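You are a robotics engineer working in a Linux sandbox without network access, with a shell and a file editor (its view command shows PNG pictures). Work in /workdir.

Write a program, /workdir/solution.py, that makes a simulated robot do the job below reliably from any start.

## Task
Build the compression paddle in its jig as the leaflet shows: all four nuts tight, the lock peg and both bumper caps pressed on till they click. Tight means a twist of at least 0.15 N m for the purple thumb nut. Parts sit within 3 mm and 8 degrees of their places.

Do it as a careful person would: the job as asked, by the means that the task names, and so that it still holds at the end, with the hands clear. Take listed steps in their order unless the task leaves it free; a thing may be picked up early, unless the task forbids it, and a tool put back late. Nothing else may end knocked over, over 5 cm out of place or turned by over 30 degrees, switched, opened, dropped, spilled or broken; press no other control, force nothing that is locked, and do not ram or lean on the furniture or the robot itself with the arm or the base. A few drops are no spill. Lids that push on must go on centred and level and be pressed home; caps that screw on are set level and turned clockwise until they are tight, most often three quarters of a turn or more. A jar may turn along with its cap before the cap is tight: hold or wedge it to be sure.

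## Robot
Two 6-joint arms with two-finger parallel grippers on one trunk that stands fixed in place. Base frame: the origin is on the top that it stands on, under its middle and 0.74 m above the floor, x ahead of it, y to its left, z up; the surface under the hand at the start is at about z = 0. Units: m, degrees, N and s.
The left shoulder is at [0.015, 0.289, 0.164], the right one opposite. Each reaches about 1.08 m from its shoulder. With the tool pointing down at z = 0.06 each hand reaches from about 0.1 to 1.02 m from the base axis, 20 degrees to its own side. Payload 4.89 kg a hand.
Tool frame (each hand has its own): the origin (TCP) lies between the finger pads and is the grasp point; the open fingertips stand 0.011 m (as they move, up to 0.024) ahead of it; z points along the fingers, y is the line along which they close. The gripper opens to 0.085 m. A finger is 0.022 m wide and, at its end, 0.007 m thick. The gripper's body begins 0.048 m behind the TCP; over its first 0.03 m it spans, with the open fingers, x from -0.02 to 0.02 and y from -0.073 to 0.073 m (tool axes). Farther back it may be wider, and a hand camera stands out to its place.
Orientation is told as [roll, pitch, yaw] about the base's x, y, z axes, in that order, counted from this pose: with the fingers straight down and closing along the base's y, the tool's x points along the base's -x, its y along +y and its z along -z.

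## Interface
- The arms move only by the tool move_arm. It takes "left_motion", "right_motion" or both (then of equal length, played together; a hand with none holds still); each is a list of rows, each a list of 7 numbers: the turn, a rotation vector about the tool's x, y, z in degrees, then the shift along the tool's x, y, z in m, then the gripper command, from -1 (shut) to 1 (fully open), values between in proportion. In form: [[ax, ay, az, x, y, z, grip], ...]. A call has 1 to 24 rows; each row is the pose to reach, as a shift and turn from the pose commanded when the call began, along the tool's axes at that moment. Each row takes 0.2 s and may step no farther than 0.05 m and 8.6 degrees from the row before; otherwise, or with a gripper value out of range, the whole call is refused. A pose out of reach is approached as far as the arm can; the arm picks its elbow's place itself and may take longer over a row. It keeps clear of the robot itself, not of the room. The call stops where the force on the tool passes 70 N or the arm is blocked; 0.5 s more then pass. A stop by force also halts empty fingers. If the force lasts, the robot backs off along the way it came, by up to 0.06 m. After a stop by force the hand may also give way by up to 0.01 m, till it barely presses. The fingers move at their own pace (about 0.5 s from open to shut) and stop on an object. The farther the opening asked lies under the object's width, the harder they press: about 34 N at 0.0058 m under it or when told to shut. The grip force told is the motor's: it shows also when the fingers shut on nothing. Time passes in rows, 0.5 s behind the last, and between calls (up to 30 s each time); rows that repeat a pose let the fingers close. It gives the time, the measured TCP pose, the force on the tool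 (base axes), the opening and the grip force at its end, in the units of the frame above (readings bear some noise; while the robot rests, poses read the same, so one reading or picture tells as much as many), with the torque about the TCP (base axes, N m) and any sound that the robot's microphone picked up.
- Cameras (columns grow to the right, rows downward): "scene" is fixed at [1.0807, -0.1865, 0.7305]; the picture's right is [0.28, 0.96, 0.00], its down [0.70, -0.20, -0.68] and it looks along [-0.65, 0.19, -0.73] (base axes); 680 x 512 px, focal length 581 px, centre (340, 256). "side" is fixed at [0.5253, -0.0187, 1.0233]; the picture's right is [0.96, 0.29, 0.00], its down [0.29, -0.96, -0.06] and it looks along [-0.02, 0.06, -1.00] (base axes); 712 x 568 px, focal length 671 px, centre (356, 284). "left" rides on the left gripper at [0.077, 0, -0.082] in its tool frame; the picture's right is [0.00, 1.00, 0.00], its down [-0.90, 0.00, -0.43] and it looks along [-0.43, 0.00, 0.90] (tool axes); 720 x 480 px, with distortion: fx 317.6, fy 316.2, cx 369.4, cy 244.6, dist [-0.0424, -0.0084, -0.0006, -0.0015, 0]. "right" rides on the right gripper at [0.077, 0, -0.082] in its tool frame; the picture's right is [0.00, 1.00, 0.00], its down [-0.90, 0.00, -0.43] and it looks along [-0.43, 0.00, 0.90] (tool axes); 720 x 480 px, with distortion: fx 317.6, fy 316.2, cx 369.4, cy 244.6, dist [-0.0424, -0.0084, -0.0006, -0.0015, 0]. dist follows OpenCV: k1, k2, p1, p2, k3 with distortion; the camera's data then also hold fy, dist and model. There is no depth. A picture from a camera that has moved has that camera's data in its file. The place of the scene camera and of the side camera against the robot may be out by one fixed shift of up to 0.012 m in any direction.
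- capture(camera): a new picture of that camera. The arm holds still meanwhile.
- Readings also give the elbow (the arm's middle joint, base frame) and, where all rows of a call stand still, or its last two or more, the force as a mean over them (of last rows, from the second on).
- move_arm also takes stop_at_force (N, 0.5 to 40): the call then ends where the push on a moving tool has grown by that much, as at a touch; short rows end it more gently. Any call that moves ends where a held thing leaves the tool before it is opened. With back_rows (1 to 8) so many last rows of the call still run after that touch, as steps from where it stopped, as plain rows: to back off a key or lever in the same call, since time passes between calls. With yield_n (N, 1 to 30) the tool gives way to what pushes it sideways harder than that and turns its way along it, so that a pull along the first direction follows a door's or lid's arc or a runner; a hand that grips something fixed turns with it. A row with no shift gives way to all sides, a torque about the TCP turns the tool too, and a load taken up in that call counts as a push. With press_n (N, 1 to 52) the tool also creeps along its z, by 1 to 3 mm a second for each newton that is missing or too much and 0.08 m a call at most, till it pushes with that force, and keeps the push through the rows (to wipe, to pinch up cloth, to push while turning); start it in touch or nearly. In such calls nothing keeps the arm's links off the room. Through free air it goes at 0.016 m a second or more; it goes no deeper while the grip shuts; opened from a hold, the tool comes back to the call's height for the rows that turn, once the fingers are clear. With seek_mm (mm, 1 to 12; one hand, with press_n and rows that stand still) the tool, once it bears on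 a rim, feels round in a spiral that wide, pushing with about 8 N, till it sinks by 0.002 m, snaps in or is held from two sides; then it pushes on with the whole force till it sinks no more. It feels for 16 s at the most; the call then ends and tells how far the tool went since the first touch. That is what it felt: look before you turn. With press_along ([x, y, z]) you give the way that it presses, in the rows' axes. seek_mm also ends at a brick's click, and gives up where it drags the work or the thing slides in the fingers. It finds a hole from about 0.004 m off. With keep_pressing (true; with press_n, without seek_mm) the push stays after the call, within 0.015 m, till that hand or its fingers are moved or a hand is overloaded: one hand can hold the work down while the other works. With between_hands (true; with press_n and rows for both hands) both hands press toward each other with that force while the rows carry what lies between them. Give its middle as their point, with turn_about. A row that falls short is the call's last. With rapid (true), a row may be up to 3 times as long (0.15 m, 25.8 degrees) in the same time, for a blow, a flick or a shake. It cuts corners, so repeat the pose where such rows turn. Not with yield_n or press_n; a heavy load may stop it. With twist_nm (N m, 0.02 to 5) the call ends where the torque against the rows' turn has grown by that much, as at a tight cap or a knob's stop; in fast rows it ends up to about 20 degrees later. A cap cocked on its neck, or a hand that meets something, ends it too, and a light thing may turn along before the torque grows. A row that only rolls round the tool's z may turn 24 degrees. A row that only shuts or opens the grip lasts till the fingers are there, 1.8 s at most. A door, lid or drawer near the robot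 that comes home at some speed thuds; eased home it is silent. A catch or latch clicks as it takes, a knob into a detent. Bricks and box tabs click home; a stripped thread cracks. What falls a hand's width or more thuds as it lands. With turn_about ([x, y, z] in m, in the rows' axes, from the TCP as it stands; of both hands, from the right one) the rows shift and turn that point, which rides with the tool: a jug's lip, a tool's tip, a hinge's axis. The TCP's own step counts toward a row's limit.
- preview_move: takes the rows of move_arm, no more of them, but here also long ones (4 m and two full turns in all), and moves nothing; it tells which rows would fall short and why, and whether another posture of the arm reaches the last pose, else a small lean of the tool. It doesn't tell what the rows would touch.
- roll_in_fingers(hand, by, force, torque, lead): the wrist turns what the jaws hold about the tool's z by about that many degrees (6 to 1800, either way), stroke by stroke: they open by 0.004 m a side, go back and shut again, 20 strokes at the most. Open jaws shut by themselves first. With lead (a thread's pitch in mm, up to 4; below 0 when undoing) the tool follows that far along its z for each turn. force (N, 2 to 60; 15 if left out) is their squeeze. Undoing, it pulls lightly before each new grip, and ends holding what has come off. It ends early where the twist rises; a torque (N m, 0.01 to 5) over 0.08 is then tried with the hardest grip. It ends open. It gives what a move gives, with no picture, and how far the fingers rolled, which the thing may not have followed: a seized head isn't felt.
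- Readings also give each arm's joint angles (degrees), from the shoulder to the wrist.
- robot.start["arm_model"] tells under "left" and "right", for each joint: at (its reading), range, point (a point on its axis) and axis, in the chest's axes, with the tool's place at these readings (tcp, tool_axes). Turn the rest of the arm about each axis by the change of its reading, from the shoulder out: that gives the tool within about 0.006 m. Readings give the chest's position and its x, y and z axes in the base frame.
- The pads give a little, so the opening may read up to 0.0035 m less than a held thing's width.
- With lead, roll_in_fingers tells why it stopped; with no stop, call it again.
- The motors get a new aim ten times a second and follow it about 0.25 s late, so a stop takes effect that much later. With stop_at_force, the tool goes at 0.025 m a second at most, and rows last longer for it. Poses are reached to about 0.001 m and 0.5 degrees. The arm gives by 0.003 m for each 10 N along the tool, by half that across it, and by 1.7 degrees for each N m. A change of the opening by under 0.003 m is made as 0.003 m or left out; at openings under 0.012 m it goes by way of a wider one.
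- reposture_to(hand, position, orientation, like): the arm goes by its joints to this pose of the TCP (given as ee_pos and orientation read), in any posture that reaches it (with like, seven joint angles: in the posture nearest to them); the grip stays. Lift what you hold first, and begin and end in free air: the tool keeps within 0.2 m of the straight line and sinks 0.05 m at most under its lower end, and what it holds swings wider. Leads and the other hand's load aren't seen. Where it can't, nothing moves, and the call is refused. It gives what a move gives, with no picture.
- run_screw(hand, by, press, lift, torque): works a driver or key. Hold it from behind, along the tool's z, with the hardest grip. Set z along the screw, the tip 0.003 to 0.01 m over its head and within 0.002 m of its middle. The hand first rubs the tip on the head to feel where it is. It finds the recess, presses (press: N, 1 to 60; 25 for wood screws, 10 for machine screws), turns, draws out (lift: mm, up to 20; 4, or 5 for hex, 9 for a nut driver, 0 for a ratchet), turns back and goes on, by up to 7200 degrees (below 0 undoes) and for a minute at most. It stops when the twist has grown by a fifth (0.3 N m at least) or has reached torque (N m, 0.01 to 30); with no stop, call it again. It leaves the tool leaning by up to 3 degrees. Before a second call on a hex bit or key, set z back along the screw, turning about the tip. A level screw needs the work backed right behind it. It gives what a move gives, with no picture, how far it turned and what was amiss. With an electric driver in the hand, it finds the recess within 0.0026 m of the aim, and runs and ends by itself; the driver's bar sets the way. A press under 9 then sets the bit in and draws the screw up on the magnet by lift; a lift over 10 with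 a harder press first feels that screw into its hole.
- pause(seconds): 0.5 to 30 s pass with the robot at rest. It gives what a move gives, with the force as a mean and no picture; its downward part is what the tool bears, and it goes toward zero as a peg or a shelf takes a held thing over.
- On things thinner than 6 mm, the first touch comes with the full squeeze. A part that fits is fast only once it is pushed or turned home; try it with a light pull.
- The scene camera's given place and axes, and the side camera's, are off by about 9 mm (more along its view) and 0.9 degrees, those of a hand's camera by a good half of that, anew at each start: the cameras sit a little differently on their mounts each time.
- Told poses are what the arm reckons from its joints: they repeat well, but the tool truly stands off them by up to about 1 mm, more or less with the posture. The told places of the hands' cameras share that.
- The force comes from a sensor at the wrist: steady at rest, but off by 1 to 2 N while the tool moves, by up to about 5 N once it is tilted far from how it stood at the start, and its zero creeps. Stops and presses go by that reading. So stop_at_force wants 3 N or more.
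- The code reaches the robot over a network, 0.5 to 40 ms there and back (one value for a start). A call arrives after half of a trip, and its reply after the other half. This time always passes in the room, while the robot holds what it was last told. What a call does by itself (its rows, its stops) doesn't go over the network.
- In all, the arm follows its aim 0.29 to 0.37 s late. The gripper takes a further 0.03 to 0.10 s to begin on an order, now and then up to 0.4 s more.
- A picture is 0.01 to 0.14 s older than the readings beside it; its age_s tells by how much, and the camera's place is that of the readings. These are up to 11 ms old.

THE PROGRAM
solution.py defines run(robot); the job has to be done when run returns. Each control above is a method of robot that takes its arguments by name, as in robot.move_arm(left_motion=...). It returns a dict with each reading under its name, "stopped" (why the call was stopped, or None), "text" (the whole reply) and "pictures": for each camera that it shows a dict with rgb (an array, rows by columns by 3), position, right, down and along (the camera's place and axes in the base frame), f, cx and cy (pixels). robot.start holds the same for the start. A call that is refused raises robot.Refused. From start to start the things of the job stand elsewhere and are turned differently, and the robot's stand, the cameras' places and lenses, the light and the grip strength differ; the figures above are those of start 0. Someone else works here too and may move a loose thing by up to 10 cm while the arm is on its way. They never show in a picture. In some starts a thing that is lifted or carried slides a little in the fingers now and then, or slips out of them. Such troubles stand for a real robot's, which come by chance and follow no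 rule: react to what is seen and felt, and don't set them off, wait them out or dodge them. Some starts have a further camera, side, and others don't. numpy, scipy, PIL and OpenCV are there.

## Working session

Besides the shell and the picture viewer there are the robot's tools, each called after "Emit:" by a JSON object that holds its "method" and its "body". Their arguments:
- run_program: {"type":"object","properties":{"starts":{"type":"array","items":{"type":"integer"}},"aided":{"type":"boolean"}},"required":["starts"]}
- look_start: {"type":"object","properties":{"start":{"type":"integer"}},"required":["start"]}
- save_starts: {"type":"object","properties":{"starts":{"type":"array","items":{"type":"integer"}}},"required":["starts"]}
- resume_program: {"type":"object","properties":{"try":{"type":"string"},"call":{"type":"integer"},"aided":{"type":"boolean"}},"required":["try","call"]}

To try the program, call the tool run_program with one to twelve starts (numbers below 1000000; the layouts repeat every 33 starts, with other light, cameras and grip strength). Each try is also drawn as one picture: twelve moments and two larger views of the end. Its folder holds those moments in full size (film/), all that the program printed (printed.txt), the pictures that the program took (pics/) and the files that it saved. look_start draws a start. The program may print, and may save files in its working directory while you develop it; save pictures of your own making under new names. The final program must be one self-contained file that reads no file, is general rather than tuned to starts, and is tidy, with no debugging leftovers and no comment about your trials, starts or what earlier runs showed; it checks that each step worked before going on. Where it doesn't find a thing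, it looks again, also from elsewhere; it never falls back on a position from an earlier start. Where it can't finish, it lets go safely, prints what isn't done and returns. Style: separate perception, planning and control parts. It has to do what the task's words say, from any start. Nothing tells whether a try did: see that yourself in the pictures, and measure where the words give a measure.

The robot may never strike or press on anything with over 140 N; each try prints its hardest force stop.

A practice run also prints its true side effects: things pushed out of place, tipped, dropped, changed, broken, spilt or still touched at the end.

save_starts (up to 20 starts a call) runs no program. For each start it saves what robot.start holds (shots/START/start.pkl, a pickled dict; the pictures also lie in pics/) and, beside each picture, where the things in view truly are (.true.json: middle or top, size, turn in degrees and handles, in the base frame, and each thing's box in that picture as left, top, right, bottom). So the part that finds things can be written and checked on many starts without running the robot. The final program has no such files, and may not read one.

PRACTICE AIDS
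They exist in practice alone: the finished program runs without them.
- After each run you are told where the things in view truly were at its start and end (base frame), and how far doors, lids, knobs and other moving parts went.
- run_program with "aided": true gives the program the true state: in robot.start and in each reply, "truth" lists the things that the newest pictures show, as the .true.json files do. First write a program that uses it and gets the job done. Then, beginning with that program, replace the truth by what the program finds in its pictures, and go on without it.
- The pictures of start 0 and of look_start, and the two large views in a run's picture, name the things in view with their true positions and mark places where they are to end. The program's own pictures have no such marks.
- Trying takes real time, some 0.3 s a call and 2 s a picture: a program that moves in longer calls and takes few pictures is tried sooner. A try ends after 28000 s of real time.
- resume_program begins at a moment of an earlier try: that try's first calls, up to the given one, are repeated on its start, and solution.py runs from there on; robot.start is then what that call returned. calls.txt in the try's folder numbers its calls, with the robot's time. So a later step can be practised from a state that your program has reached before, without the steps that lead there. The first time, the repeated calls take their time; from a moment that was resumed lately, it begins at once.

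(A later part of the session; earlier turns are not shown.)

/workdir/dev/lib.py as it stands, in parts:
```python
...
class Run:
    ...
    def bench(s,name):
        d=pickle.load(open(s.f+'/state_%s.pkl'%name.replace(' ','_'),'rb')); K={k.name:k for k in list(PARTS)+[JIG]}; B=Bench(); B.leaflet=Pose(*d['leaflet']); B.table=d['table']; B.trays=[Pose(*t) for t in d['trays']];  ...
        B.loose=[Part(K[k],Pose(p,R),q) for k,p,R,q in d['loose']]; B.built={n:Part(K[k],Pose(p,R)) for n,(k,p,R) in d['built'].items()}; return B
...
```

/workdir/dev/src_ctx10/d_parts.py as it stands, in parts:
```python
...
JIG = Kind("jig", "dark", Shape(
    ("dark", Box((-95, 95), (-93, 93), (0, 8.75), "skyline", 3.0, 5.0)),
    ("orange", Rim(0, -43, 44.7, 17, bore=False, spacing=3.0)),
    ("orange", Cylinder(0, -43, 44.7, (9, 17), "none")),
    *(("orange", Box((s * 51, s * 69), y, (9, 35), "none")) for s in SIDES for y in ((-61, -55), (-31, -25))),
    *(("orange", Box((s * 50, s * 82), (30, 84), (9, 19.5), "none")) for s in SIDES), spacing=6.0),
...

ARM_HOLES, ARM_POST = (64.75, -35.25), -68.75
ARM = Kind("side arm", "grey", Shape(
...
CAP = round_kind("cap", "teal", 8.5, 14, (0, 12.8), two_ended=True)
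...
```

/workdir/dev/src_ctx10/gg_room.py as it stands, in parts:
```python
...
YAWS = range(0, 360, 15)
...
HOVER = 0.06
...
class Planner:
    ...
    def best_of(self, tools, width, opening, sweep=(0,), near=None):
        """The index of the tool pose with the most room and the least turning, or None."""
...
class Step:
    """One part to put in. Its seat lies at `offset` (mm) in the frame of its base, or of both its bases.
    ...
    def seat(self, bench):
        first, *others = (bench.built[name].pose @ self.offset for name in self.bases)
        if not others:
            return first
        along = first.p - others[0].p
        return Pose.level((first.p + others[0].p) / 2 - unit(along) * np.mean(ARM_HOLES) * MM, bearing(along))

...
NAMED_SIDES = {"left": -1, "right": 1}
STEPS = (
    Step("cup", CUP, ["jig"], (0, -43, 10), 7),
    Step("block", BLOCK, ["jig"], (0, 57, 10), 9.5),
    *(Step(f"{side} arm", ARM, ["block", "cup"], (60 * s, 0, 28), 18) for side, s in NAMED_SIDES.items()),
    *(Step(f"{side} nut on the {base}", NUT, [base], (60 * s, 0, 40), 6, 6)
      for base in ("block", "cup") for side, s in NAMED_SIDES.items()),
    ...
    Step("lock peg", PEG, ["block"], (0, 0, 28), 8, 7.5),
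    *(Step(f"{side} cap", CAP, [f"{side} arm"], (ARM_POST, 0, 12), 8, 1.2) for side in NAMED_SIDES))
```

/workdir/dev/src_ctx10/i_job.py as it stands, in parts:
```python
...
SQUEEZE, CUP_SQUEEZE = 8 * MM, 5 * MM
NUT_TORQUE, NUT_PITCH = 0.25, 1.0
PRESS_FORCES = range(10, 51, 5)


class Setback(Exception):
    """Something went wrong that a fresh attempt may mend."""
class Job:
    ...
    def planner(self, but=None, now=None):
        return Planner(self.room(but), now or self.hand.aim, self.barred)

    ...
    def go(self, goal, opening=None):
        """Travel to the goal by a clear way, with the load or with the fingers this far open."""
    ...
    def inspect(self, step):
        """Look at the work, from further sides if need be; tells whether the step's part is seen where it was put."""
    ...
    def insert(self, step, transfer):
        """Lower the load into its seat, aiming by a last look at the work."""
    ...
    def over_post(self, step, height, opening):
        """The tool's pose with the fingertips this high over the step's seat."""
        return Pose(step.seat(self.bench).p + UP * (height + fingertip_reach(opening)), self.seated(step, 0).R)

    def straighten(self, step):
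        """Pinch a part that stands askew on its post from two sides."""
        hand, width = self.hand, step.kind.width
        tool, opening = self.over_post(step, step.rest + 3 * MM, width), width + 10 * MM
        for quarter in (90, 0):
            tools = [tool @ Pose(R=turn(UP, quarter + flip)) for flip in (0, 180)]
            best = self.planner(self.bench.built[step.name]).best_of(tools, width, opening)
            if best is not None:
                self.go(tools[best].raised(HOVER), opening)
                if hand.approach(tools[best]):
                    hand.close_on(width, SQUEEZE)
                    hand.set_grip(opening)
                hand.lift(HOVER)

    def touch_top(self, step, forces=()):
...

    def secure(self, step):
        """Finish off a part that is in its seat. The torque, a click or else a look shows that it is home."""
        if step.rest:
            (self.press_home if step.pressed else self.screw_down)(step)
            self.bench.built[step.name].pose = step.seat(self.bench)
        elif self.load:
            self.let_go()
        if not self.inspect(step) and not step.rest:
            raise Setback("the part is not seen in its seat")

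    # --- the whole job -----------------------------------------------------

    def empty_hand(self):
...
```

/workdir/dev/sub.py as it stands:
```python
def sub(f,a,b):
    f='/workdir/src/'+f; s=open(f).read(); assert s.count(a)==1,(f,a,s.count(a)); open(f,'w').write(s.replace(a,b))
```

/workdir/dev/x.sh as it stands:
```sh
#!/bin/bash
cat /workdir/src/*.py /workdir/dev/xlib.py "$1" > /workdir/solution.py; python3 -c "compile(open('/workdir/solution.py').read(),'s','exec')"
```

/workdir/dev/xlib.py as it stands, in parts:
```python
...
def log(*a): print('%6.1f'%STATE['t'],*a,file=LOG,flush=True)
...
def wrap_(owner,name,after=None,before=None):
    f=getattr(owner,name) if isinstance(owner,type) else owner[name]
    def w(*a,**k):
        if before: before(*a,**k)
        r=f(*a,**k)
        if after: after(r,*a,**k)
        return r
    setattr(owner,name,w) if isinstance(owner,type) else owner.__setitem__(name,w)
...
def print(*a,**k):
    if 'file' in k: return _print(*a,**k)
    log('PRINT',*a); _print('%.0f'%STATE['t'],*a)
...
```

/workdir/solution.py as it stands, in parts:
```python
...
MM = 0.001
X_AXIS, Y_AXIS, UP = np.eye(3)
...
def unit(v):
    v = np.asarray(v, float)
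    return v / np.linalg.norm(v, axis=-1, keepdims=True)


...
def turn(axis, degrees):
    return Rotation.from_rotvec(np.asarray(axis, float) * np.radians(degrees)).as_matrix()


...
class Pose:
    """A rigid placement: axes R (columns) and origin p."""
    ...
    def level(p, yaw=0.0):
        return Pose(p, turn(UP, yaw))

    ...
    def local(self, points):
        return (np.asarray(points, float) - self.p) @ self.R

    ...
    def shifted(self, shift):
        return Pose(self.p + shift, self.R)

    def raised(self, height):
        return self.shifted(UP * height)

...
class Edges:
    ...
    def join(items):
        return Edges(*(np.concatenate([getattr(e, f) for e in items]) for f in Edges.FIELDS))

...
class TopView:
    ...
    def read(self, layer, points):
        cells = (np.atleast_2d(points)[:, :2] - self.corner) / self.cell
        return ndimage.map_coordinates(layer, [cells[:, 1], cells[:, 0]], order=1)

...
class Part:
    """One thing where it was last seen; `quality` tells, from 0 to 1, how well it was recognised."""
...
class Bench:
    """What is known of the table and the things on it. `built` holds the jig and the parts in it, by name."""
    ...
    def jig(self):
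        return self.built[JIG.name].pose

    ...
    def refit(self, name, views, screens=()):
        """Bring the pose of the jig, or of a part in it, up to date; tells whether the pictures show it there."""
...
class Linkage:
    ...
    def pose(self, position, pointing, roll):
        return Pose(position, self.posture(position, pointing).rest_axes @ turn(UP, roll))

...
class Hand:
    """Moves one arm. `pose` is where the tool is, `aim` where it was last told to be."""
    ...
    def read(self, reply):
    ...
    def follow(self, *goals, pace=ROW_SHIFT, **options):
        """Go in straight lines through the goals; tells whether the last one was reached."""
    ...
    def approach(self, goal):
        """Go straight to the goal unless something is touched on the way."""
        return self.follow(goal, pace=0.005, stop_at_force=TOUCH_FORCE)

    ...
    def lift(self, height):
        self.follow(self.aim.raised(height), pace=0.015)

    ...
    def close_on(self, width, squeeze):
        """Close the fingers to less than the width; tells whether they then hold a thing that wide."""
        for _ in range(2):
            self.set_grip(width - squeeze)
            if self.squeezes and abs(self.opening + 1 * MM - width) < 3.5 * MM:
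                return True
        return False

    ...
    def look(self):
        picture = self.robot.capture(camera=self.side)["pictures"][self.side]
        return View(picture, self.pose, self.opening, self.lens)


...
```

```bash
cd /workdir/dev && cat sub.py && cat > /tmp/ed.py <<'E'
import sys; sys.path.insert(0,'/workdir/dev')
from sub import sub
sub('d_parts.py','ARM_HOLES, ARM_POST = (64.75, -35.25), -68.75','ARM_HOLES, ARM_POST = (64.75, -35.25), -68.25')
sub('gg_room.py','''    *(Step(f"{side} cap", CAP, [f"{side} arm"], (ARM_POST, 0, 12), 8, 1.2) for side in NAMED_SIDES))
''','''    *(Step(f"{side} cap", CAP, [f"{side} arm"], (ARM_POST, 0, 12), 8, 1.2) for side in NAMED_SIDES))


def cap_offsets(bench):
    """How far the caps sit from their places in the jig; on them the play of all guides and holes adds up."""
    ideal = Bench()
    ideal.built[JIG.name] = bench.built[JIG.name]
    for step in STEPS:
        ideal.built[step.name] = Part(step.kind, step.seat(ideal))
    return np.array([step.seat(bench).p - step.seat(ideal).p for step in STEPS if step.kind is CAP]) * (1, 1, 0)
''')
sub('i_job.py','''PRESS_FORCES = range(10, 51, 5)
''','''PRESS_FORCES = range(10, 51, 5)
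CENTRING_LIMITS, ARM_GIVE = (1.8 * MM, 2.1 * MM, 2.4 * MM, 2.7 * MM), 0.7 * MM
''')
sub('i_job.py','''    def straighten(self, step):
        """Pinch a part that stands askew on its post from two sides."""
        hand, width = self.hand, step.kind.width
        tool, opening = self.over_post(step, step.rest + 3 * MM, width), width + 10 * MM
        for quarter in (90, 0):
            tools = [tool @ Pose(R=turn(UP, quarter + flip)) for flip in (0, 180)]
            best = self.planner(self.bench.built[step.name]).best_of(tools, width, opening)
            if best is not None:
                self.go(tools[best].raised(HOVER), opening)
                if hand.approach(tools[best]):
                    hand.close_on(width, SQUEEZE)
                    hand.set_grip(opening)
                hand.lift(HOVER)
''','''    def pinch(self, step, yaws, shift=(0, 0, 0)):
        """Close the fingers on a part on its post from the roomiest of these sides, shift it, and let go."""
        hand, width = self.hand, step.kind.width
        tool, opening = self.over_post(step, step.rest + 3 * MM, width), width + 10 * MM
        tools = [tool @ Pose(R=turn(UP, yaw)) for yaw in yaws]
        best = self.planner(self.bench.built[step.name]).best_of(tools, width, opening)
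        if best is not None:
            self.go(tools[best].raised(HOVER), opening)
            if hand.approach(tools[best]):
                if hand.close_on(width, SQUEEZE):
                    hand.follow(hand.aim.shifted(shift), pace=1 * MM)
                hand.set_grip(opening)
            hand.lift(HOVER)

    def straighten(self, step):
        """Pinch a part that stands askew on its post from two sides."""
        for yaws in ((90, 270), (0, 180)):
            self.pinch(step, yaws)
''')
sub('i_job.py','''    def secure(self, step):
''','''    def centre_work(self, step):
        """Where the work has slid far within its guides, draw it back by the step's cap."""
        for limit in CENTRING_LIMITS:
            self.bench.refit(JIG.name, self.work_views)
            offsets = cap_offsets(self.bench)
            if np.linalg.norm(offsets, axis=1).max() < limit:
                return
            drift = offsets.mean(0)
            self.pinch(step, YAWS, -drift - unit(drift) * ARM_GIVE)
            self.inspect(step)
        raise Setback("the work sits too far off its place in the jig")

    def secure(self, step):
''')
sub('i_job.py','''            raise Setback("the part is not seen in its seat")
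''','''            raise Setback("the part is not seen in its seat")
        if step is STEPS[-1]:
            self.centre_work(step)
''')
E
python3 /tmp/ed.py && cat > e30.py <<'E'

# force a centring pull in every try, log it, then test that the cap is still fast
CENTRING_LIMITS=(0.0,)+CENTRING_LIMITS
def _co(r,b):
    d=np.array([b.jig.local(b.jig.p+o)[:2]*1000 for o in r]); T=STATE['truth']; s=''
    if T:
        caps=[t for t in T if 'cap' in t['name']]; jt=[t for t in T if 'jig' in t['name']][0]; Jt=Pose.level((*jt['centre'][:2],0),jt['yaw'])
        s=' '.join(str(min((Jt.local(c['centre'])[:2]*1000-n for c in caps),key=np.linalg.norm)) for n in np.array([(-60,-76),(60,-76)]))+' z '+str([c['centre'][2] for c in caps])
    log('OFFSETS',*d,'jig',b.jig.p*1000,'truth',s)
wrap_(globals(),'cap_offsets',after=_co)
_sg=Hand.set_grip
def set_grip(self,o):
    if STATE.get('centring'): log('  PULL grip->%.0f'%(o*1000),'pose',self.pose.p*1000,'aim',self.aim.p*1000,'F',self.force,'M',np.round(self.moment*100))
    _sg(self,o)
Hand.set_grip=set_grip
wrap_(Job,'centre_work',before=lambda j,s:STATE.__setitem__('centring',1))
def tug(r,j,step):
    hand,width=j.hand,step.kind.width; tool,opening=j.over_post(step,4*MM,width),width+10*MM
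    tools=[tool@Pose(R=turn(UP,y)) for y in YAWS]; best=j.planner(j.bench.built[step.name]).best_of(tools,width,opening)
    j.go(tools[best].raised(HOVER),opening); hand.approach(tools[best]); hand.close_on(width,SQUEEZE); p=hand.aim
    hand.read(j.robot.pause(seconds=.5)); log('TUG 0',hand.pose.p*1000,hand.force)
    for h in (1.5,3.0,4.5):
        hand.follow(p.raised(h*MM),pace=1*MM); hand.read(j.robot.pause(seconds=.5)); log('TUG',h,hand.pose.p*1000,hand.force)
    hand.look(); log('TUG truth',[(t['name'][-8:],t['centre'][2]) for t in STATE['truth'] if 'cap' in t['name'] or 'nut' in t['name']])
    hand.follow(p,pace=1*MM); hand.set_grip(opening); hand.lift(HOVER)
wrap_(Job,'centre_work',after=tug)
E
./x.sh e30.py; cd /workdir && awk 'length>120' src/*.py | wc -l
cd dev && python3 - <<'E'
from t_v import *
R=Run('035_start1026'); B=R.bench('right cap'); print(cap_offsets(B)*1000@B.jig.R)
E
```

```text
def sub(f,a,b):
    f='/workdir/src/'+f; s=open(f).read(); assert s.count(a)==1,(f,a,s.count(a)); open(f,'w').write(s.replace(a,b))
0
[[-1.68  0.31 -0.  ]
 [-1.73  1.56 -0.  ]]
```

Emit:
{"method": "run_program", "body": {"starts": [3005,3007,3010,3011,3013,3015,3018,3019,3021,3022], "aided": true}}

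```text
start 3005: the program ran to its end; ended at 1371 s after 397 calls; force stops 0; side effects: none; picture: runs/049_start3005/film.png
truly, at the start (base frame, m): black paddle jig middle [0.354, -0.056, 0.018], turned 135.0 degrees; grey carrier block middle [0.466, -0.289, 0.027], turned 131.0 degrees; clear spot cup middle [0.121, 0.067, 0.027], turned 133.0 degrees; silver side arm middle [0.51, -0.23, 0.014], turned -139.0 degrees; red coding pin middle [0.612, -0.174, 0.016], turned -103.0 degrees; silver side arm middle [0.554, -0.191, 0.014], turned -139.0 degrees; yellow coding pin middle [0.406, 0.127, 0.012], turned -153.0 degrees; purple thumb nut middle [0.244, 0.091, 0.011], turned 133.0 degrees; purple thumb nut middle [0.271, 0.26, 0.007], turned 90.0 degrees; purple thumb nut middle [0.294, 0.137, 0.011], turned 133.0 degrees; purple thumb nut middle [0.215, 0.24, 0.011], turned 179.0 degrees; teal bumper cap middle [0.694, -0.205, 0.011], turned -112.0 degrees; teal bumper cap middle [0.462, 0.034, 0.007], turned 111.0 degrees; steel lock peg middle [0.15, 0.153, 0.013], turned -76.0 degrees; paddle arm tray middle [0.54, -0.224, 0.006], turned 131.0 degrees; paddle leaflet middle [0.176, -0.257, 0.133], turned 135.0 degrees
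truly, at the end (base frame, m): black paddle jig middle [0.301, -0.098, 0.018], turned 136.0 degrees; grey carrier block middle [0.261, -0.138, 0.033], turned 136.0 degrees; clear spot cup middle [0.331, -0.067, 0.033], turned 135.0 degrees; silver side arm middle [0.349, -0.134, 0.048], turned 136.0 degrees; red coding pin middle [0.282, -0.159, 0.039], turned 168.0 degrees; silver side arm middle [0.264, -0.051, 0.048], turned 136.0 degrees; yellow coding pin middle [0.239, -0.117, 0.039], turned -152.0 degrees; purple thumb nut middle [0.304, -0.18, 0.057], turned 103.0 degrees; purple thumb nut middle [0.288, -0.025, 0.057], turned 120.0 degrees; purple thumb nut middle [0.218, -0.096, 0.057], turned -1.0 degrees; purple thumb nut middle [0.373, -0.109, 0.057], turned 149.0 degrees; teal bumper cap middle [0.311, -0.002, 0.057], turned -126.0 degrees; teal bumper cap middle [0.397, -0.086, 0.057], turned 157.0 degrees; steel lock peg middle [0.262, -0.139, 0.054], turned 13.0 degrees; paddle leaflet middle [0.176, -0.257, 0.133], turned 135.0 degrees; paddle cup tray middle [0.181, 0.122, 0.006], turned 133.0 degrees
1372 The paddle is built.

start 3007: the program ran to its end; ended at 1325 s after 375 calls; force stops 0; side effects: none; picture: runs/049_start3007/film.png
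truly, at the start (base frame, m): black paddle jig middle [0.355, -0.083, 0.018], turned 49.0 degrees; grey carrier block middle [0.468, -0.296, 0.027], turned 135.0 degrees; clear spot cup middle [0.126, 0.069, 0.027], turned 135.0 degrees; silver side arm middle [0.508, -0.234, 0.014], turned -135.0 degrees; red coding pin middle [0.574, -0.045, 0.012], turned -168.0 degrees; silver side arm middle [0.549, -0.193, 0.014], turned -135.0 degrees; yellow coding pin middle [0.421, 0.095, 0.012], turned 27.0 degrees; purple thumb nut middle [0.248, 0.098, 0.011], turned 135.0 degrees; purple thumb nut middle [0.264, 0.178, 0.011], turned -39.0 degrees; purple thumb nut middle [0.296, 0.146, 0.011], turned 135.0 degrees; purple thumb nut middle [0.312, 0.218, 0.007], turned 45.0 degrees; teal bumper cap middle [0.622, -0.267, 0.011], turned 176.0 degrees; teal bumper cap middle [0.511, -0.025, 0.007], turned -137.0 degrees; steel lock peg middle [0.183, 0.139, 0.013], turned 161.0 degrees; paddle leaflet middle [0.162, -0.246, 0.133], turned 135.0 degrees; paddle arm tray middle [0.537, -0.226, 0.006], turned 135.0 degrees
truly, at the end (base frame, m): black paddle jig middle [0.355, -0.083, 0.018], turned 49.0 degrees; grey carrier block middle [0.312, -0.046, 0.033], turned -131.0 degrees; clear spot cup middle [0.388, -0.111, 0.033], turned -131.0 degrees; silver side arm middle [0.322, -0.133, 0.048], turned 48.0 degrees; red coding pin middle [0.293, -0.068, 0.039], turned -179.0 degrees; silver side arm middle [0.4, -0.043, 0.048], turned 49.0 degrees; yellow coding pin middle [0.332, -0.023, 0.039], turned 16.0 degrees; purple thumb nut middle [0.273, -0.091, 0.057], turned 48.0 degrees; purple thumb nut middle [0.349, -0.157, 0.057], turned -105.0 degrees; purple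 thumb nut middle [0.352, 0.0, 0.057], turned 77.0 degrees; purple thumb nut middle [0.427, -0.066, 0.057], turned -10.0 degrees; teal bumper cap middle [0.452, -0.087, 0.057], turned -180.0 degrees; teal bumper cap middle [0.373, -0.178, 0.057], turned -103.0 degrees; steel lock peg middle [0.313, -0.046, 0.053], turned 32.0 degrees; paddle leaflet middle [0.162, -0.246, 0.133], turned 135.0 degrees; paddle arm tray middle [0.537, -0.226, 0.006], turned 135.0 degrees
114 block: the part left the fingers
1325 The paddle is built.

start 3010: the program ran to its end; ended at 1443 s after 257 calls; force stops 0; side effects: none; picture: runs/049_start3010/film.png
truly, at the start (base frame, m): black paddle jig middle [0.389, -0.021, 0.018], turned 135.0 degrees; grey carrier block middle [0.503, -0.26, 0.027], turned 135.0 degrees; clear spot cup middle [0.128, 0.131, 0.027], turned 156.0 degrees; silver side arm middle [0.544, -0.199, 0.014], turned -135.0 degrees; red coding pin middle [0.477, 0.073, 0.012], turned -72.0 degrees; silver side arm middle [0.585, -0.158, 0.014], turned -135.0 degrees; yellow coding pin middle [0.595, -0.088, 0.016], turned -6.0 degrees; purple thumb nut middle [0.273, 0.12, 0.011], turned 131.0 degrees; purple thumb nut middle [0.246, 0.279, 0.011], turned -12.0 degrees; purple thumb nut middle [0.324, 0.165, 0.011], turned 131.0 degrees; purple thumb nut middle [0.301, 0.24, 0.011], turned -70.0 degrees; teal bumper cap middle [0.709, -0.315, 0.007], turned -142.0 degrees; teal bumper cap middle [0.459, 0.147, 0.007], turned -66.0 degrees; steel lock peg middle [0.351, 0.249, 0.009], turned 122.0 degrees; paddle arm tray middle [0.573, -0.191, 0.006], turned 135.0 degrees; paddle leaflet middle [0.22, -0.237, 0.133], turned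 134.0 degrees
truly, at the end (base frame, m): black paddle jig middle [0.389, -0.021, 0.018], turned 135.0 degrees; grey carrier block middle [0.349, -0.062, 0.033], turned 136.0 degrees; clear spot cup middle [0.419, 0.009, 0.033], turned -45.0 degrees; silver side arm middle [0.437, -0.058, 0.048], turned 135.0 degrees; red coding pin middle [0.477, 0.073, 0.012], turned -72.0 degrees; silver side arm middle [0.351, 0.025, 0.048], turned 135.0 degrees; yellow coding pin middle [0.595, -0.088, 0.016], turned -6.0 degrees; purple thumb nut middle [0.392, -0.104, 0.057], turned 101.0 degrees; purple thumb nut middle [0.246, 0.279, 0.011], turned -12.0 degrees; purple thumb nut middle [0.306, -0.02, 0.057], turned 83.0 degrees; purple thumb nut middle [0.462, -0.033, 0.057], turned -13.0 degrees; teal bumper cap middle [0.709, -0.315, 0.007], turned -142.0 degrees; teal bumper cap middle [0.459, 0.147, 0.007], turned -66.0 degrees; steel lock peg middle [0.351, 0.249, 0.009], turned 122.0 degrees; paddle leaflet middle [0.22, -0.237, 0.133], turned 134.0 degrees; paddle arm tray middle [0.573, -0.191, 0.006], turned 135.0 degrees
826 right nut on the cup: there is no room to take the part
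907 right nut on the cup: there is no room to take the part
977 right nut on the cup: there is no room to take the part
1077 right nut on the cup: there is no room to take the part
1155 right nut on the cup: there is no room to take the part
1227 right nut on the cup: there is no room to take the part
1324 right nut on the cup: there is no room to take the part
1405 right nut on the cup: there is no room to take the part
1405 Stopping: the right nut on the cup did not succeed in 8 attempts
1443 Not done: right nut on the cup, yellow pin, red pin, lock peg, left cap, right cap

start 3011: the program ran to its end; ended at 1353 s after 384 calls; force stops 0; side effects: none; picture: runs/049_start3011/film.png
truly, at the start (base frame, m): black paddle jig middle [0.354, 0.014, 0.018], turned 135.0 degrees; grey carrier block middle [0.476, -0.218, 0.027], turned 132.0 degrees; clear spot cup middle [0.138, 0.135, 0.027], turned 138.0 degrees; silver side arm middle [0.52, -0.159, 0.014], turned -138.0 degrees; red coding pin middle [0.498, 0.092, 0.012], turned -17.0 degrees; silver side arm middle [0.563, -0.12, 0.014], turned -138.0 degrees; yellow coding pin middle [0.595, -0.105, 0.016], turned -173.0 degrees; purple thumb nut middle [0.259, 0.169, 0.011], turned 138.0 degrees; purple thumb nut middle [0.218, 0.308, 0.011], turned -161.0 degrees; purple thumb nut middle [0.305, 0.219, 0.011], turned 138.0 degrees; purple thumb nut middle [0.243, 0.239, 0.011], turned 72.0 degrees; teal bumper cap middle [0.691, -0.223, 0.007], turned -67.0 degrees; teal bumper cap middle [0.653, -0.096, 0.011], turned -153.0 degrees; steel lock peg middle [0.286, 0.262, 0.013], turned -163.0 degrees; paddle arm tray middle [0.549, -0.153, 0.006], turned 132.0 degrees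; paddle leaflet middle [0.205, -0.212, 0.133], turned 132.0 degrees
truly, at the end (base frame, m): black paddle jig middle [0.354, 0.014, 0.018], turned 135.0 degrees; grey carrier block middle [0.313, -0.025, 0.033], turned 135.0 degrees; clear spot cup middle [0.385, 0.045, 0.033], turned -45.0 degrees; silver side arm middle [0.403, -0.021, 0.048], turned 135.0 degrees; red coding pin middle [0.334, -0.046, 0.039], turned 28.0 degrees; silver side arm middle [0.318, 0.063, 0.048], turned 134.0 degrees; yellow coding pin middle [0.291, -0.004, 0.039], turned 127.0 degrees; purple thumb nut middle [0.356, -0.068, 0.057], turned 108.0 degrees; purple thumb nut middle [0.342, 0.087, 0.057], turned -146.0 degrees; purple thumb nut middle [0.271, 0.017, 0.057], turned 89.0 degrees; purple thumb nut middle [0.427, 0.003, 0.057], turned 109.0 degrees; teal bumper cap middle [0.367, 0.11, 0.057], turned -114.0 degrees; teal bumper cap middle [0.451, 0.026, 0.057], turned -154.0 degrees; steel lock peg middle [0.313, -0.025, 0.053], turned 118.0 degrees; paddle leaflet middle [0.205, -0.212, 0.133], turned 132.0 degrees; paddle cup tray middle [0.193, 0.195, 0.006], turned 138.0 degrees
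1353 The paddle is built.

start 3013: the program ran to its end; ended at 1318 s after 377 calls; force stops 0; side effects: none; picture: runs/049_start3013/film.png
truly, at the start (base frame, m): black paddle jig middle [0.354, -0.056, 0.018], turned 135.0 degrees; grey carrier block middle [0.482, -0.301, 0.027], turned 136.0 degrees; clear spot cup middle [0.137, 0.085, 0.027], turned 127.0 degrees; silver side arm middle [0.522, -0.239, 0.014], turned -134.0 degrees; red coding pin middle [0.453, 0.084, 0.012], turned -33.0 degrees; silver side arm middle [0.562, -0.197, 0.014], turned -134.0 degrees; yellow coding pin middle [0.665, -0.16, 0.016], turned -60.0 degrees; purple thumb nut middle [0.262, 0.098, 0.011], turned 127.0 degrees; purple thumb nut middle [0.214, 0.121, 0.011], turned 77.0 degrees; purple thumb nut middle [0.316, 0.139, 0.011], turned 127.0 degrees; purple thumb nut middle [0.15, 0.188, 0.011], turned 76.0 degrees; teal bumper cap middle [0.746, -0.252, 0.007], turned 131.0 degrees; teal bumper cap middle [0.51, 0.027, 0.007], turned -123.0 degrees; steel lock peg middle [0.265, 0.224, 0.013], turned -33.0 degrees; paddle leaflet middle [0.181, -0.245, 0.133], turned 130.0 degrees; paddle arm tray middle [0.55, -0.231, 0.006], turned 136.0 degrees
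truly, at the end (base frame, m): black paddle jig middle [0.354, -0.056, 0.018], turned 135.0 degrees; grey carrier block middle [0.313, -0.096, 0.033], turned 135.0 degrees; clear spot cup middle [0.383, -0.025, 0.033], turned 135.0 degrees; silver side arm middle [0.401, -0.092, 0.048], turned 135.0 degrees; red coding pin middle [0.334, -0.117, 0.039], turned 13.0 degrees; silver side arm middle [0.316, -0.008, 0.048], turned 135.0 degrees; yellow coding pin middle [0.292, -0.075, 0.039], turned -164.0 degrees; purple thumb nut middle [0.356, -0.138, 0.057], turned 96.0 degrees; purple thumb nut middle [0.425, -0.067, 0.057], turned 156.0 degrees; purple thumb nut middle [0.27, -0.054, 0.057], turned -165.0 degrees; purple thumb nut middle [0.341, 0.018, 0.057], turned 75.0 degrees; teal bumper cap middle [0.364, 0.04, 0.057], turned 177.0 degrees; teal bumper cap middle [0.45, -0.044, 0.057], turned -154.0 degrees; steel lock peg middle [0.313, -0.097, 0.053], turned 33.0 degrees; paddle leaflet middle [0.181, -0.245, 0.133], turned 130.0 degrees; paddle cup tray middle [0.202, 0.135, 0.006], turned 127.0 degrees
1318 The paddle is built.

start 3015: the program ran to its end; ended at 1478 s after 285 calls; force stops 0; side effects: none; picture: runs/049_start3015/film.png
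truly, at the start (base frame, m): black paddle jig middle [0.334, -0.079, 0.018], turned -145.0 degrees; grey carrier block middle [0.476, -0.287, 0.027], turned 133.0 degrees; clear spot cup middle [0.126, 0.064, 0.027], turned 135.0 degrees; silver side arm middle [0.518, -0.227, 0.014], turned -137.0 degrees; red coding pin middle [0.409, 0.101, 0.012], turned 17.0 degrees; silver side arm middle [0.56, -0.187, 0.014], turned -137.0 degrees; yellow coding pin middle [0.438, 0.034, 0.012], turned 141.0 degrees; purple thumb nut middle [0.249, 0.094, 0.011], turned 135.0 degrees; purple thumb nut middle [0.139, 0.212, 0.011], turned 178.0 degrees; purple thumb nut middle [0.297, 0.142, 0.011], turned 135.0 degrees; purple thumb nut middle [0.245, 0.237, 0.011], turned 90.0 degrees; teal bumper cap middle [0.673, -0.315, 0.007], turned -21.0 degrees; teal bumper cap middle [0.566, -0.148, 0.011], turned 129.0 degrees; steel lock peg middle [0.152, 0.127, 0.013], turned -117.0 degrees; paddle leaflet middle [0.18, -0.242, 0.133], turned 136.0 degrees; paddle arm tray middle [0.548, -0.22, 0.006], turned 133.0 degrees
truly, at the end (base frame, m): black paddle jig middle [0.334, -0.079, 0.018], turned -145.0 degrees; grey carrier block middle [0.367, -0.125, 0.033], turned -144.0 degrees; clear spot cup middle [0.309, -0.044, 0.033], turned -144.0 degrees; silver side arm middle [0.378, -0.038, 0.048], turned -144.0 degrees; red coding pin middle [0.409, 0.101, 0.012], turned 17.0 degrees; silver side arm middle [0.281, -0.108, 0.048], turned -143.0 degrees; yellow coding pin middle [0.438, 0.034, 0.012], turned 141.0 degrees; purple thumb nut middle [0.416, -0.09, 0.057], turned 177.0 degrees; purple thumb nut middle [0.139, 0.212, 0.011], turned 178.0 degrees; purple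 thumb nut middle [0.319, -0.16, 0.057], turned 86.0 degrees; purple thumb nut middle [0.357, -0.009, 0.057], turned 58.0 degrees; teal bumper cap middle [0.673, -0.315, 0.007], turned -21.0 degrees; teal bumper cap middle [0.566, -0.148, 0.011], turned 129.0 degrees; steel lock peg middle [0.154, 0.126, 0.013], turned -45.0 degrees; paddle leaflet middle [0.18, -0.242, 0.133], turned 136.0 degrees; paddle cup tray middle [0.184, 0.123, 0.006], turned 135.0 degrees
130 block: the part does not go in
884 right nut on the cup: there is no room to take the part
956 right nut on the cup: there is no room to take the part
1029 right nut on the cup: there is no room to take the part
1128 right nut on the cup: there is no room to take the part
1200 right nut on the cup: there is no room to take the part
1279 right nut on the cup: there is no room to take the part
1371 right nut on the cup: there is no room to take the part
1444 right nut on the cup: there is no room to take the part
1444 Stopping: the right nut on the cup did not succeed in 8 attempts
1478 Not done: right nut on the cup, yellow pin, red pin, lock peg, left cap, right cap

start 3018: the program ran to its end; ended at 1405 s after 433 calls; force stops 0; side effects: none; picture: runs/049_start3018/film.png
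truly, at the start (base frame, m): black paddle jig middle [0.353, -0.08, 0.018], turned 128.0 degrees; grey carrier block middle [0.468, -0.295, 0.027], turned 135.0 degrees; clear spot cup middle [0.103, 0.109, 0.027], turned -98.0 degrees; silver side arm middle [0.508, -0.234, 0.014], turned -135.0 degrees; red coding pin middle [0.442, 0.021, 0.012], turned -19.0 degrees; silver side arm middle [0.549, -0.193, 0.014], turned -135.0 degrees; yellow coding pin middle [0.405, 0.06, 0.012], turned 117.0 degrees; purple thumb nut middle [0.248, 0.098, 0.011], turned 135.0 degrees; purple thumb nut middle [0.197, 0.252, 0.011], turned 64.0 degrees; purple thumb nut middle [0.296, 0.146, 0.011], turned 135.0 degrees; purple thumb nut middle [0.266, 0.262, 0.007], turned -19.0 degrees; teal bumper cap middle [0.698, -0.262, 0.007], turned -88.0 degrees; teal bumper cap middle [0.618, -0.133, 0.011], turned -91.0 degrees; steel lock peg middle [0.164, 0.199, 0.013], turned 141.0 degrees; paddle leaflet middle [0.181, -0.261, 0.133], turned 132.0 degrees; paddle arm tray middle [0.537, -0.226, 0.006], turned 135.0 degrees
truly, at the end (base frame, m): black paddle jig middle [0.353, -0.08, 0.018], turned 127.0 degrees; grey carrier block middle [0.308, -0.114, 0.033], turned 128.0 degrees; clear spot cup middle [0.387, -0.054, 0.033], turned -53.0 degrees; silver side arm middle [0.396, -0.122, 0.048], turned 127.0 degrees; red coding pin middle [0.326, -0.138, 0.039], turned -101.0 degrees; silver side arm middle [0.322, -0.028, 0.048], turned 127.0 degrees; yellow coding pin middle [0.29, -0.091, 0.039], turned 140.0 degrees; purple thumb nut middle [0.344, -0.162, 0.057], turned 109.0 degrees; purple thumb nut middle [0.351, -0.007, 0.057], turned -83.0 degrees; purple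 thumb nut middle [0.271, -0.067, 0.057], turned 105.0 degrees; purple thumb nut middle [0.424, -0.102, 0.057], turned -95.0 degrees; teal bumper cap middle [0.376, 0.014, 0.057], turned -124.0 degrees; teal bumper cap middle [0.45, -0.081, 0.057], turned -100.0 degrees; steel lock peg middle [0.308, -0.115, 0.054], turned -19.0 degrees; paddle leaflet middle [0.181, -0.261, 0.133], turned 132.0 degrees; paddle arm tray middle [0.537, -0.226, 0.006], turned 135.0 degrees
201 right arm: the part does not go in
1153 lock peg: the part left the fingers
1405 The paddle is built.

start 3019: the program ran to its end; ended at 1358 s after 405 calls; force stops 0; side effects: none; picture: runs/049_start3019/film.png
truly, at the start (base frame, m): black paddle jig middle [0.354, 0.014, 0.018], turned 135.0 degrees; grey carrier block middle [0.492, -0.258, 0.027], turned 144.0 degrees; clear spot cup middle [0.144, 0.156, 0.027], turned -44.0 degrees; silver side arm middle [0.522, -0.191, 0.014], turned -126.0 degrees; red coding pin middle [0.565, -0.054, 0.016], turned -121.0 degrees; silver side arm middle [0.556, -0.144, 0.014], turned -126.0 degrees; yellow coding pin middle [0.492, 0.099, 0.012], turned 24.0 degrees; purple thumb nut middle [0.248, 0.169, 0.011], turned 135.0 degrees; purple thumb nut middle [0.24, 0.357, 0.007], turned -149.0 degrees; purple thumb nut middle [0.296, 0.217, 0.011], turned 135.0 degrees; purple thumb nut middle [0.175, 0.274, 0.011], turned -32.0 degrees; teal bumper cap middle [0.641, -0.207, 0.011], turned -34.0 degrees; teal bumper cap middle [0.518, 0.067, 0.007], turned -120.0 degrees; steel lock peg middle [0.227, 0.22, 0.013], turned 31.0 degrees; paddle arm tray middle [0.55, -0.179, 0.006], turned 144.0 degrees
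truly, at the end (base frame, m): black paddle jig middle [0.353, 0.014, 0.018], turned 135.0 degrees; grey carrier block middle [0.313, -0.026, 0.033], turned 135.0 degrees; clear spot cup middle [0.384, 0.044, 0.033], turned 135.0 degrees; silver side arm middle [0.317, 0.062, 0.048], turned 134.0 degrees; red coding pin middle [0.334, -0.047, 0.039], turned -48.0 degrees; silver side arm middle [0.402, -0.023, 0.048], turned 135.0 degrees; yellow coding pin middle [0.291, -0.004, 0.039], turned 54.0 degrees; purple thumb nut middle [0.355, -0.068, 0.057], turned 104.0 degrees; purple thumb nut middle [0.341, 0.087, 0.057], turned -179.0 degrees; purple thumb nut middle [0.27, 0.016, 0.057], turned 71.0 degrees; purple thumb nut middle [0.426, 0.002, 0.057], turned 128.0 degrees; teal bumper cap middle [0.366, 0.109, 0.057], turned 5.0 degrees; teal bumper cap middle [0.45, 0.025, 0.057], turned -120.0 degrees; steel lock peg middle [0.313, -0.026, 0.053], turned -74.0 degrees; paddle leaflet middle [0.19, -0.212, 0.133], turned 133.0 degrees; paddle cup tray middle [0.184, 0.198, 0.006], turned 135.0 degrees
135 block: the part does not go in
1358 The paddle is built.

start 3021: the program ran to its end; ended at 1431 s after 458 calls; force stops 0; side effects: none; picture: runs/049_start3021/film.png
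truly, at the start (base frame, m): black paddle jig middle [0.418, -0.002, 0.018], turned -53.0 degrees; grey carrier block middle [0.505, -0.254, 0.027], turned 137.0 degrees; clear spot cup middle [0.182, 0.141, 0.027], turned -59.0 degrees; silver side arm middle [0.544, -0.191, 0.014], turned -133.0 degrees; red coding pin middle [0.664, -0.094, 0.016], turned 89.0 degrees; silver side arm middle [0.584, -0.149, 0.014], turned -133.0 degrees; yellow coding pin middle [0.516, 0.096, 0.012], turned 39.0 degrees; purple thumb nut middle [0.307, 0.137, 0.011], turned 137.0 degrees; purple thumb nut middle [0.291, 0.288, 0.011], turned 85.0 degrees; purple thumb nut middle [0.353, 0.187, 0.011], turned 137.0 degrees; purple thumb nut middle [0.229, 0.235, 0.011], turned 77.0 degrees; teal bumper cap middle [0.774, -0.225, 0.007], turned -97.0 degrees; teal bumper cap middle [0.632, -0.134, 0.011], turned 42.0 degrees; steel lock peg middle [0.201, 0.237, 0.013], turned -47.0 degrees; paddle arm tray middle [0.573, -0.183, 0.006], turned 137.0 degrees; paddle leaflet middle [0.208, -0.261, 0.133], turned 123.0 degrees
truly, at the end (base frame, m): black paddle jig middle [0.414, -0.006, 0.018], turned -54.0 degrees; grey carrier block middle [0.46, 0.027, 0.033], turned 126.0 degrees; clear spot cup middle [0.379, -0.032, 0.033], turned -55.0 degrees; silver side arm middle [0.443, -0.06, 0.048], turned -53.0 degrees; red coding pin middle [0.442, 0.051, 0.039], turned 155.0 degrees; silver side arm middle [0.373, 0.038, 0.048], turned -54.0 degrees; yellow coding pin middle [0.477, 0.002, 0.039], turned 118.0 degrees; purple thumb nut middle [0.425, 0.076, 0.057], turned 10.0 degrees; purple thumb nut middle [0.414, -0.08, 0.057], turned 132.0 degrees; purple thumb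 nut middle [0.494, -0.022, 0.057], turned 141.0 degrees; purple thumb nut middle [0.344, 0.017, 0.057], turned 35.0 degrees; teal bumper cap middle [0.388, -0.1, 0.057], turned -147.0 degrees; teal bumper cap middle [0.318, -0.002, 0.057], turned 92.0 degrees; steel lock peg middle [0.46, 0.027, 0.053], turned 44.0 degrees; paddle leaflet middle [0.208, -0.261, 0.133], turned 123.0 degrees; paddle arm tray middle [0.573, -0.183, 0.006], turned 137.0 degrees
1158 lock peg: the part does not click
1431 The paddle is built.

start 3022: the program ran to its end; ended at 1355 s after 400 calls; force stops 0; side effects: none; picture: runs/049_start3022/film.png
truly, at the start (base frame, m): black paddle jig middle [0.354, -0.056, 0.018], turned 135.0 degrees; grey carrier block middle [0.468, -0.295, 0.027], turned 135.0 degrees; clear spot cup middle [0.127, 0.05, 0.027], turned 135.0 degrees; silver side arm middle [0.508, -0.234, 0.014], turned -135.0 degrees; red coding pin middle [0.416, 0.058, 0.012], turned 179.0 degrees; silver side arm middle [0.549, -0.193, 0.014], turned -135.0 degrees; yellow coding pin middle [0.561, -0.043, 0.012], turned 97.0 degrees; purple thumb nut middle [0.249, 0.079, 0.011], turned 135.0 degrees; purple thumb nut middle [0.275, 0.26, 0.007], turned -29.0 degrees; purple thumb nut middle [0.297, 0.127, 0.011], turned 135.0 degrees; purple thumb nut middle [0.188, 0.176, 0.011], turned 174.0 degrees; teal bumper cap middle [0.757, -0.245, 0.007], turned -138.0 degrees; teal bumper cap middle [0.641, -0.114, 0.007], turned -10.0 degrees; steel lock peg middle [0.21, 0.219, 0.013], turned 79.0 degrees; paddle leaflet middle [0.169, -0.258, 0.133], turned 132.0 degrees; paddle arm tray middle [0.537, -0.226, 0.006], turned 135.0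 degrees
truly, at the end (base frame, m): black paddle jig middle [0.354, -0.056, 0.018], turned 135.0 degrees; grey carrier block middle [0.313, -0.096, 0.033], turned 135.0 degrees; clear spot cup middle [0.384, -0.025, 0.033], turned 135.0 degrees; silver side arm middle [0.402, -0.093, 0.048], turned 134.0 degrees; red coding pin middle [0.335, -0.117, 0.039], turned 104.0 degrees; silver side arm middle [0.317, -0.009, 0.048], turned 135.0 degrees; yellow coding pin middle [0.292, -0.075, 0.039], turned 37.0 degrees; purple thumb nut middle [0.356, -0.138, 0.057], turned -136.0 degrees; purple thumb nut middle [0.342, 0.017, 0.057], turned -63.0 degrees; purple thumb nut middle [0.271, -0.053, 0.057], turned -152.0 degrees; purple thumb nut middle [0.427, -0.068, 0.057], turned -112.0 degrees; teal bumper cap middle [0.365, 0.039, 0.057], turned -78.0 degrees; teal bumper cap middle [0.45, -0.046, 0.057], turned -11.0 degrees; steel lock peg middle [0.314, -0.096, 0.054], turned -62.0 degrees; paddle leaflet middle [0.169, -0.258, 0.133], turned 132.0 degrees; paddle cup tray middle [0.184, 0.108, 0.006], turned 135.0 degrees
174 right arm: the fingers missed the part
1355 The paddle is built.
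```

```bash
cd /workdir
grep -hE "OFFSETS|TUG|PULL" runs/049_start3005/log.txt | cut -c1-220; for s in 3007 3011 3013 3018 3019 3021 3022; do echo $s; grep -hE "OFFSETS|TUG (4|truth)" runs/049_start$s/log.txt | cut -c1-200; done
```

```text
1331.5 OFFSETS [ 0.9 -0. ] [0.1 1.1] jig [300.8 -98.3   0. ] truth [0.7 0.7] [-0.5  1.4] z [0.057, 0.057]
1336.8   PULL grip->9 pose [309.7  -3.1  77.8] aim [309.8  -2.8  78. ] F [ 0.   0.1 -0.4] M [0. 3. 0.]
1339.1   PULL grip->27 pose [311.2  -2.5  77.9] aim [311.2  -2.8  78. ] F [-0.8 -1.2 -0.2] M [-7.  4. -3.]
1348.8 OFFSETS [ 0.1 -0.2] [-0.6  0. ] jig [300.7 -98.1   0. ] truth [-0.7  0.7] [-0.5 -0. ] z [0.057, 0.057]
1354.1   PULL grip->9 pose [310.9  -2.4  77.7] aim [310.9  -2.3  77.9] F [0.  0.2 0.2] M [-2.  2. -1.]
1356.2 TUG 0 [311.   -2.5  77.9] [0.1 0.2 0.3]
1358.5 TUG 1.5 [310.9  -2.6  78.1] [-0.1 -0.1 -2.5]
1360.8 TUG 3.0 [310.9  -2.7  79.8] [-0.2 -1.7 -3.4]
1363.0 TUG 4.5 [311.   -2.7  80.7] [-0.3 -3.9 -4.8]
1363.0 TUG truth [('humb nut', 0.057), ('humb nut', 0.059), ('humb nut', 0.057), ('humb nut', 0.059), ('mper cap', 0.06), ('mper cap', 0.06)]
1365.0   PULL grip->27 pose [311.1  -2.1  78. ] aim [310.9  -2.3  77.9] F [ 0.6  1.5 -0.8] M [-5.  3.  1.]
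3007
1281.7 OFFSETS [-1.1  0.3] [-0.4  1.1] jig [354.9 -83.   -0. ] truth [-1.3  0.2] [-0.   0.9] z [0.057, 0.057]
1300.5 OFFSETS [0.2 0.3] [0.7 0.9] jig [355.  -82.9  -0. ] truth [0.1 0.1] [0.6 0.2] z [0.057, 0.057]
1315.0 TUG 4.5 [450.9 -86.7  81. ] [-0.5 -0.4 -3.4]
1315.0 TUG truth [('humb nut', 0.057), ('humb nut', 0.059), ('humb nut', 0.058), ('humb nut', 0.059), ('mper cap', 0.06), ('mper cap', 0.06)]
3011
1312.1 OFFSETS [-1.7 -0.2] [-3.4 -0.3] jig [354.2  15.3   0. ] truth [-0.8 -0.4] [-2.7 -1.1] z [0.057, 0.057]
1329.1 OFFSETS [ 0.2 -0.6] [-1.6 -0.3] jig [354.4  15.    0. ] truth [ 1.3 -1.1] [-0.6 -0.4] z [0.057, 0.057]
1344.0 TUG 4.5 [366.8 109.7  82. ] [ 0.5 -1.9 -3.2]
1344.0 TUG truth [('humb nut', 0.057), ('humb nut', 0.06), ('humb nut', 0.057), ('humb nut', 0.06), ('mper cap', 0.061), ('mper cap', 0.061)]
3013
1272.3 OFFSETS [-0.4  0.2] [-0.3  0.3] jig [354. -56.   0.] truth [-0.8  1. ] [-0.6  1. ] z [0.057, 0.057]
1294.5 OFFSETS [ 0.2 -0.6] [0.4 0.4] jig [354. -56.   0.] truth [ 0.6 -0.4] [0.8 1. ] z [0.057, 0.057]
1309.1 TUG 4.5 [364.3  39.9  81.4] [-0.7 -1.  -2.8]
1309.1 TUG truth [('humb nut', 0.057), ('humb nut', 0.06), ('humb nut', 0.058), ('humb nut', 0.06), ('mper cap', 0.061), ('mper cap', 0.06)]
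3018
1364.3 OFFSETS [-0.5 -0.5] [-0.3  0.5] jig [353.  -79.5   0. ] truth [ 0.8 -0.9] [1.2 1.1] z [0.057, 0.057]
1382.8 OFFSETS [ 0.1 -0.7] [0.3 0.4] jig [352.8 -79.7   0. ] truth [ 0.8 -0.9] [1.2 1.1] z [0.057, 0.057]
1397.0 TUG 4.5 [376.3  13.3  81.1] [ 0.9 -1.3 -3.3]
1397.0 TUG truth [('humb nut', 0.057), ('humb nut', 0.059), ('humb nut', 0.058), ('humb nut', 0.059), ('mper cap', 0.06), ('mper cap', 0.06)]
3019
1316.4 OFFSETS [-2.5  0.5] [-3.6  0. ] jig [353.3  14.2   0. ] truth [-2.9  0.3] [-3.4 -0.4] z [0.057, 0.057]
1335.7 OFFSETS [-0.6 -0. ] [-1.6 -0.3] jig [353.2  14.3   0. ] truth [-0.8 -0.4] [-2.  -0.4] z [0.057, 0.057]
1349.9 TUG 4.5 [365.9 109.3  81.2] [ 0.3 -1.8 -3.3]
1349.9 TUG truth [('humb nut', 0.057), ('humb nut', 0.059), ('humb nut', 0.057), ('humb nut', 0.059), ('mper cap', 0.06), ('mper cap', 0.06)]
3021
1391.2 OFFSETS [1.5 0.3] [2.4 1.2] jig [414.7  -6.4  -0. ] truth [1.7 0.9] [2.7 0.7] z [0.057, 0.057]
1407.6 OFFSETS [-0.1  0.3] [1.  0.2] jig [414.9  -6.1   0. ] truth [-1.1  0.5] [ 0.8 -0.3] z [0.057, 0.057]
1422.5 TUG 4.5 [389.3 -99.7  80.9] [ 1.9  1.8 -2.6]
1422.5 TUG truth [('humb nut', 0.057), ('humb nut', 0.059), ('humb nut', 0.058), ('humb nut', 0.059), ('mper cap', 0.06), ('mper cap', 0.06)]
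3022
1313.3 OFFSETS [-1.8  0.8] [-1.7  1.2] jig [353.4 -57.   -0. ] truth [-1.5  1.8] [-1.3  1.8] z [0.057, 0.057]
1332.5 OFFSETS [-0.6  0.2] [-0.4  0.5] jig [353.4 -56.8  -0. ] truth [-0.8  1. ] [-0.6  1. ] z [0.057, 0.057]
1346.8 TUG 4.5 [364.6  38.2  81.8] [-1.8 -3.6 -4. ]
1346.8 TUG truth [('humb nut', 0.057), ('humb nut', 0.06), ('humb nut', 0.057), ('humb nut', 0.06), ('mper cap', 0.061), ('mper cap', 0.061)]
```

```bash
cd /workdir && for s in 3010 3015; do echo == $s; awk '/STEP right nut on the cup/{f=1} f' runs/049_start$s/log.txt | head -16 | cut -c1-200; done
```

```text
== 3010
 791.9 STEP right nut on the cup loose 6 call 174
 825.5   look 49 fetch/close_in/look_at
 825.5   recognised nut [246.3 279.4  11. ] t0 q0.57 | true-est [-0.3 -0.4] z-0.0 tilt 0
 825.5 PRINT right nut on the cup: there is no room to take the part
 863.8   look 50 recover/look_round/look_at
 866.8   look 51 recover/look_round/look_at
 906.6   look 52 fetch/close_in/look_at
 906.6   recognised nut [246.3 279.3  11. ] t0 q0.75 | true-est [-0.3 -0.3] z-0.0 tilt 0
 906.6 PRINT right nut on the cup: there is no room to take the part
 940.6   look 53 recover/look_round/look_at
 943.7   look 54 recover/look_round/look_at
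 976.8   look 55 fetch/close_in/look_at
 976.8   recognised nut [246.4 279.2  11. ] t0 q0.77 | true-est [-0.4 -0.2] z-0.0 tilt 0
 976.8 PRINT right nut on the cup: there is no room to take the part
1017.9   look 56 recover/look_round/look_at
1021.0   look 57 recover/look_round/look_at
== 3015
 851.0 STEP right nut on the cup loose 7 call 207
 883.7   look 57 fetch/close_in/look_at
 883.7   recognised nut [138.9 210.4  11. ] t0 q0.82 | true-est [0.1 1.6] z-0.0 tilt 0
 883.7 PRINT right nut on the cup: there is no room to take the part
 920.3   look 58 recover/look_round/look_at
 923.5   look 59 recover/look_round/look_at
 956.5   look 60 fetch/close_in/look_at
 956.5   recognised nut [138.9 211.1  11. ] t0 q0.71 | true-est [0.1 0.9] z-0.0 tilt 0
 956.5 PRINT right nut on the cup: there is no room to take the part
 992.5   look 61 recover/look_round/look_at
 995.6   look 62 recover/look_round/look_at
1028.7   look 63 fetch/close_in/look_at
1028.7   recognised nut [138.7 210.7  11. ] t0 q0.78 | true-est [0.3 1.3] z-0.0 tilt 0
1028.7 PRINT right nut on the cup: there is no room to take the part
1069.1   look 64 recover/look_round/look_at
1072.1   look 65 recover/look_round/look_at
```

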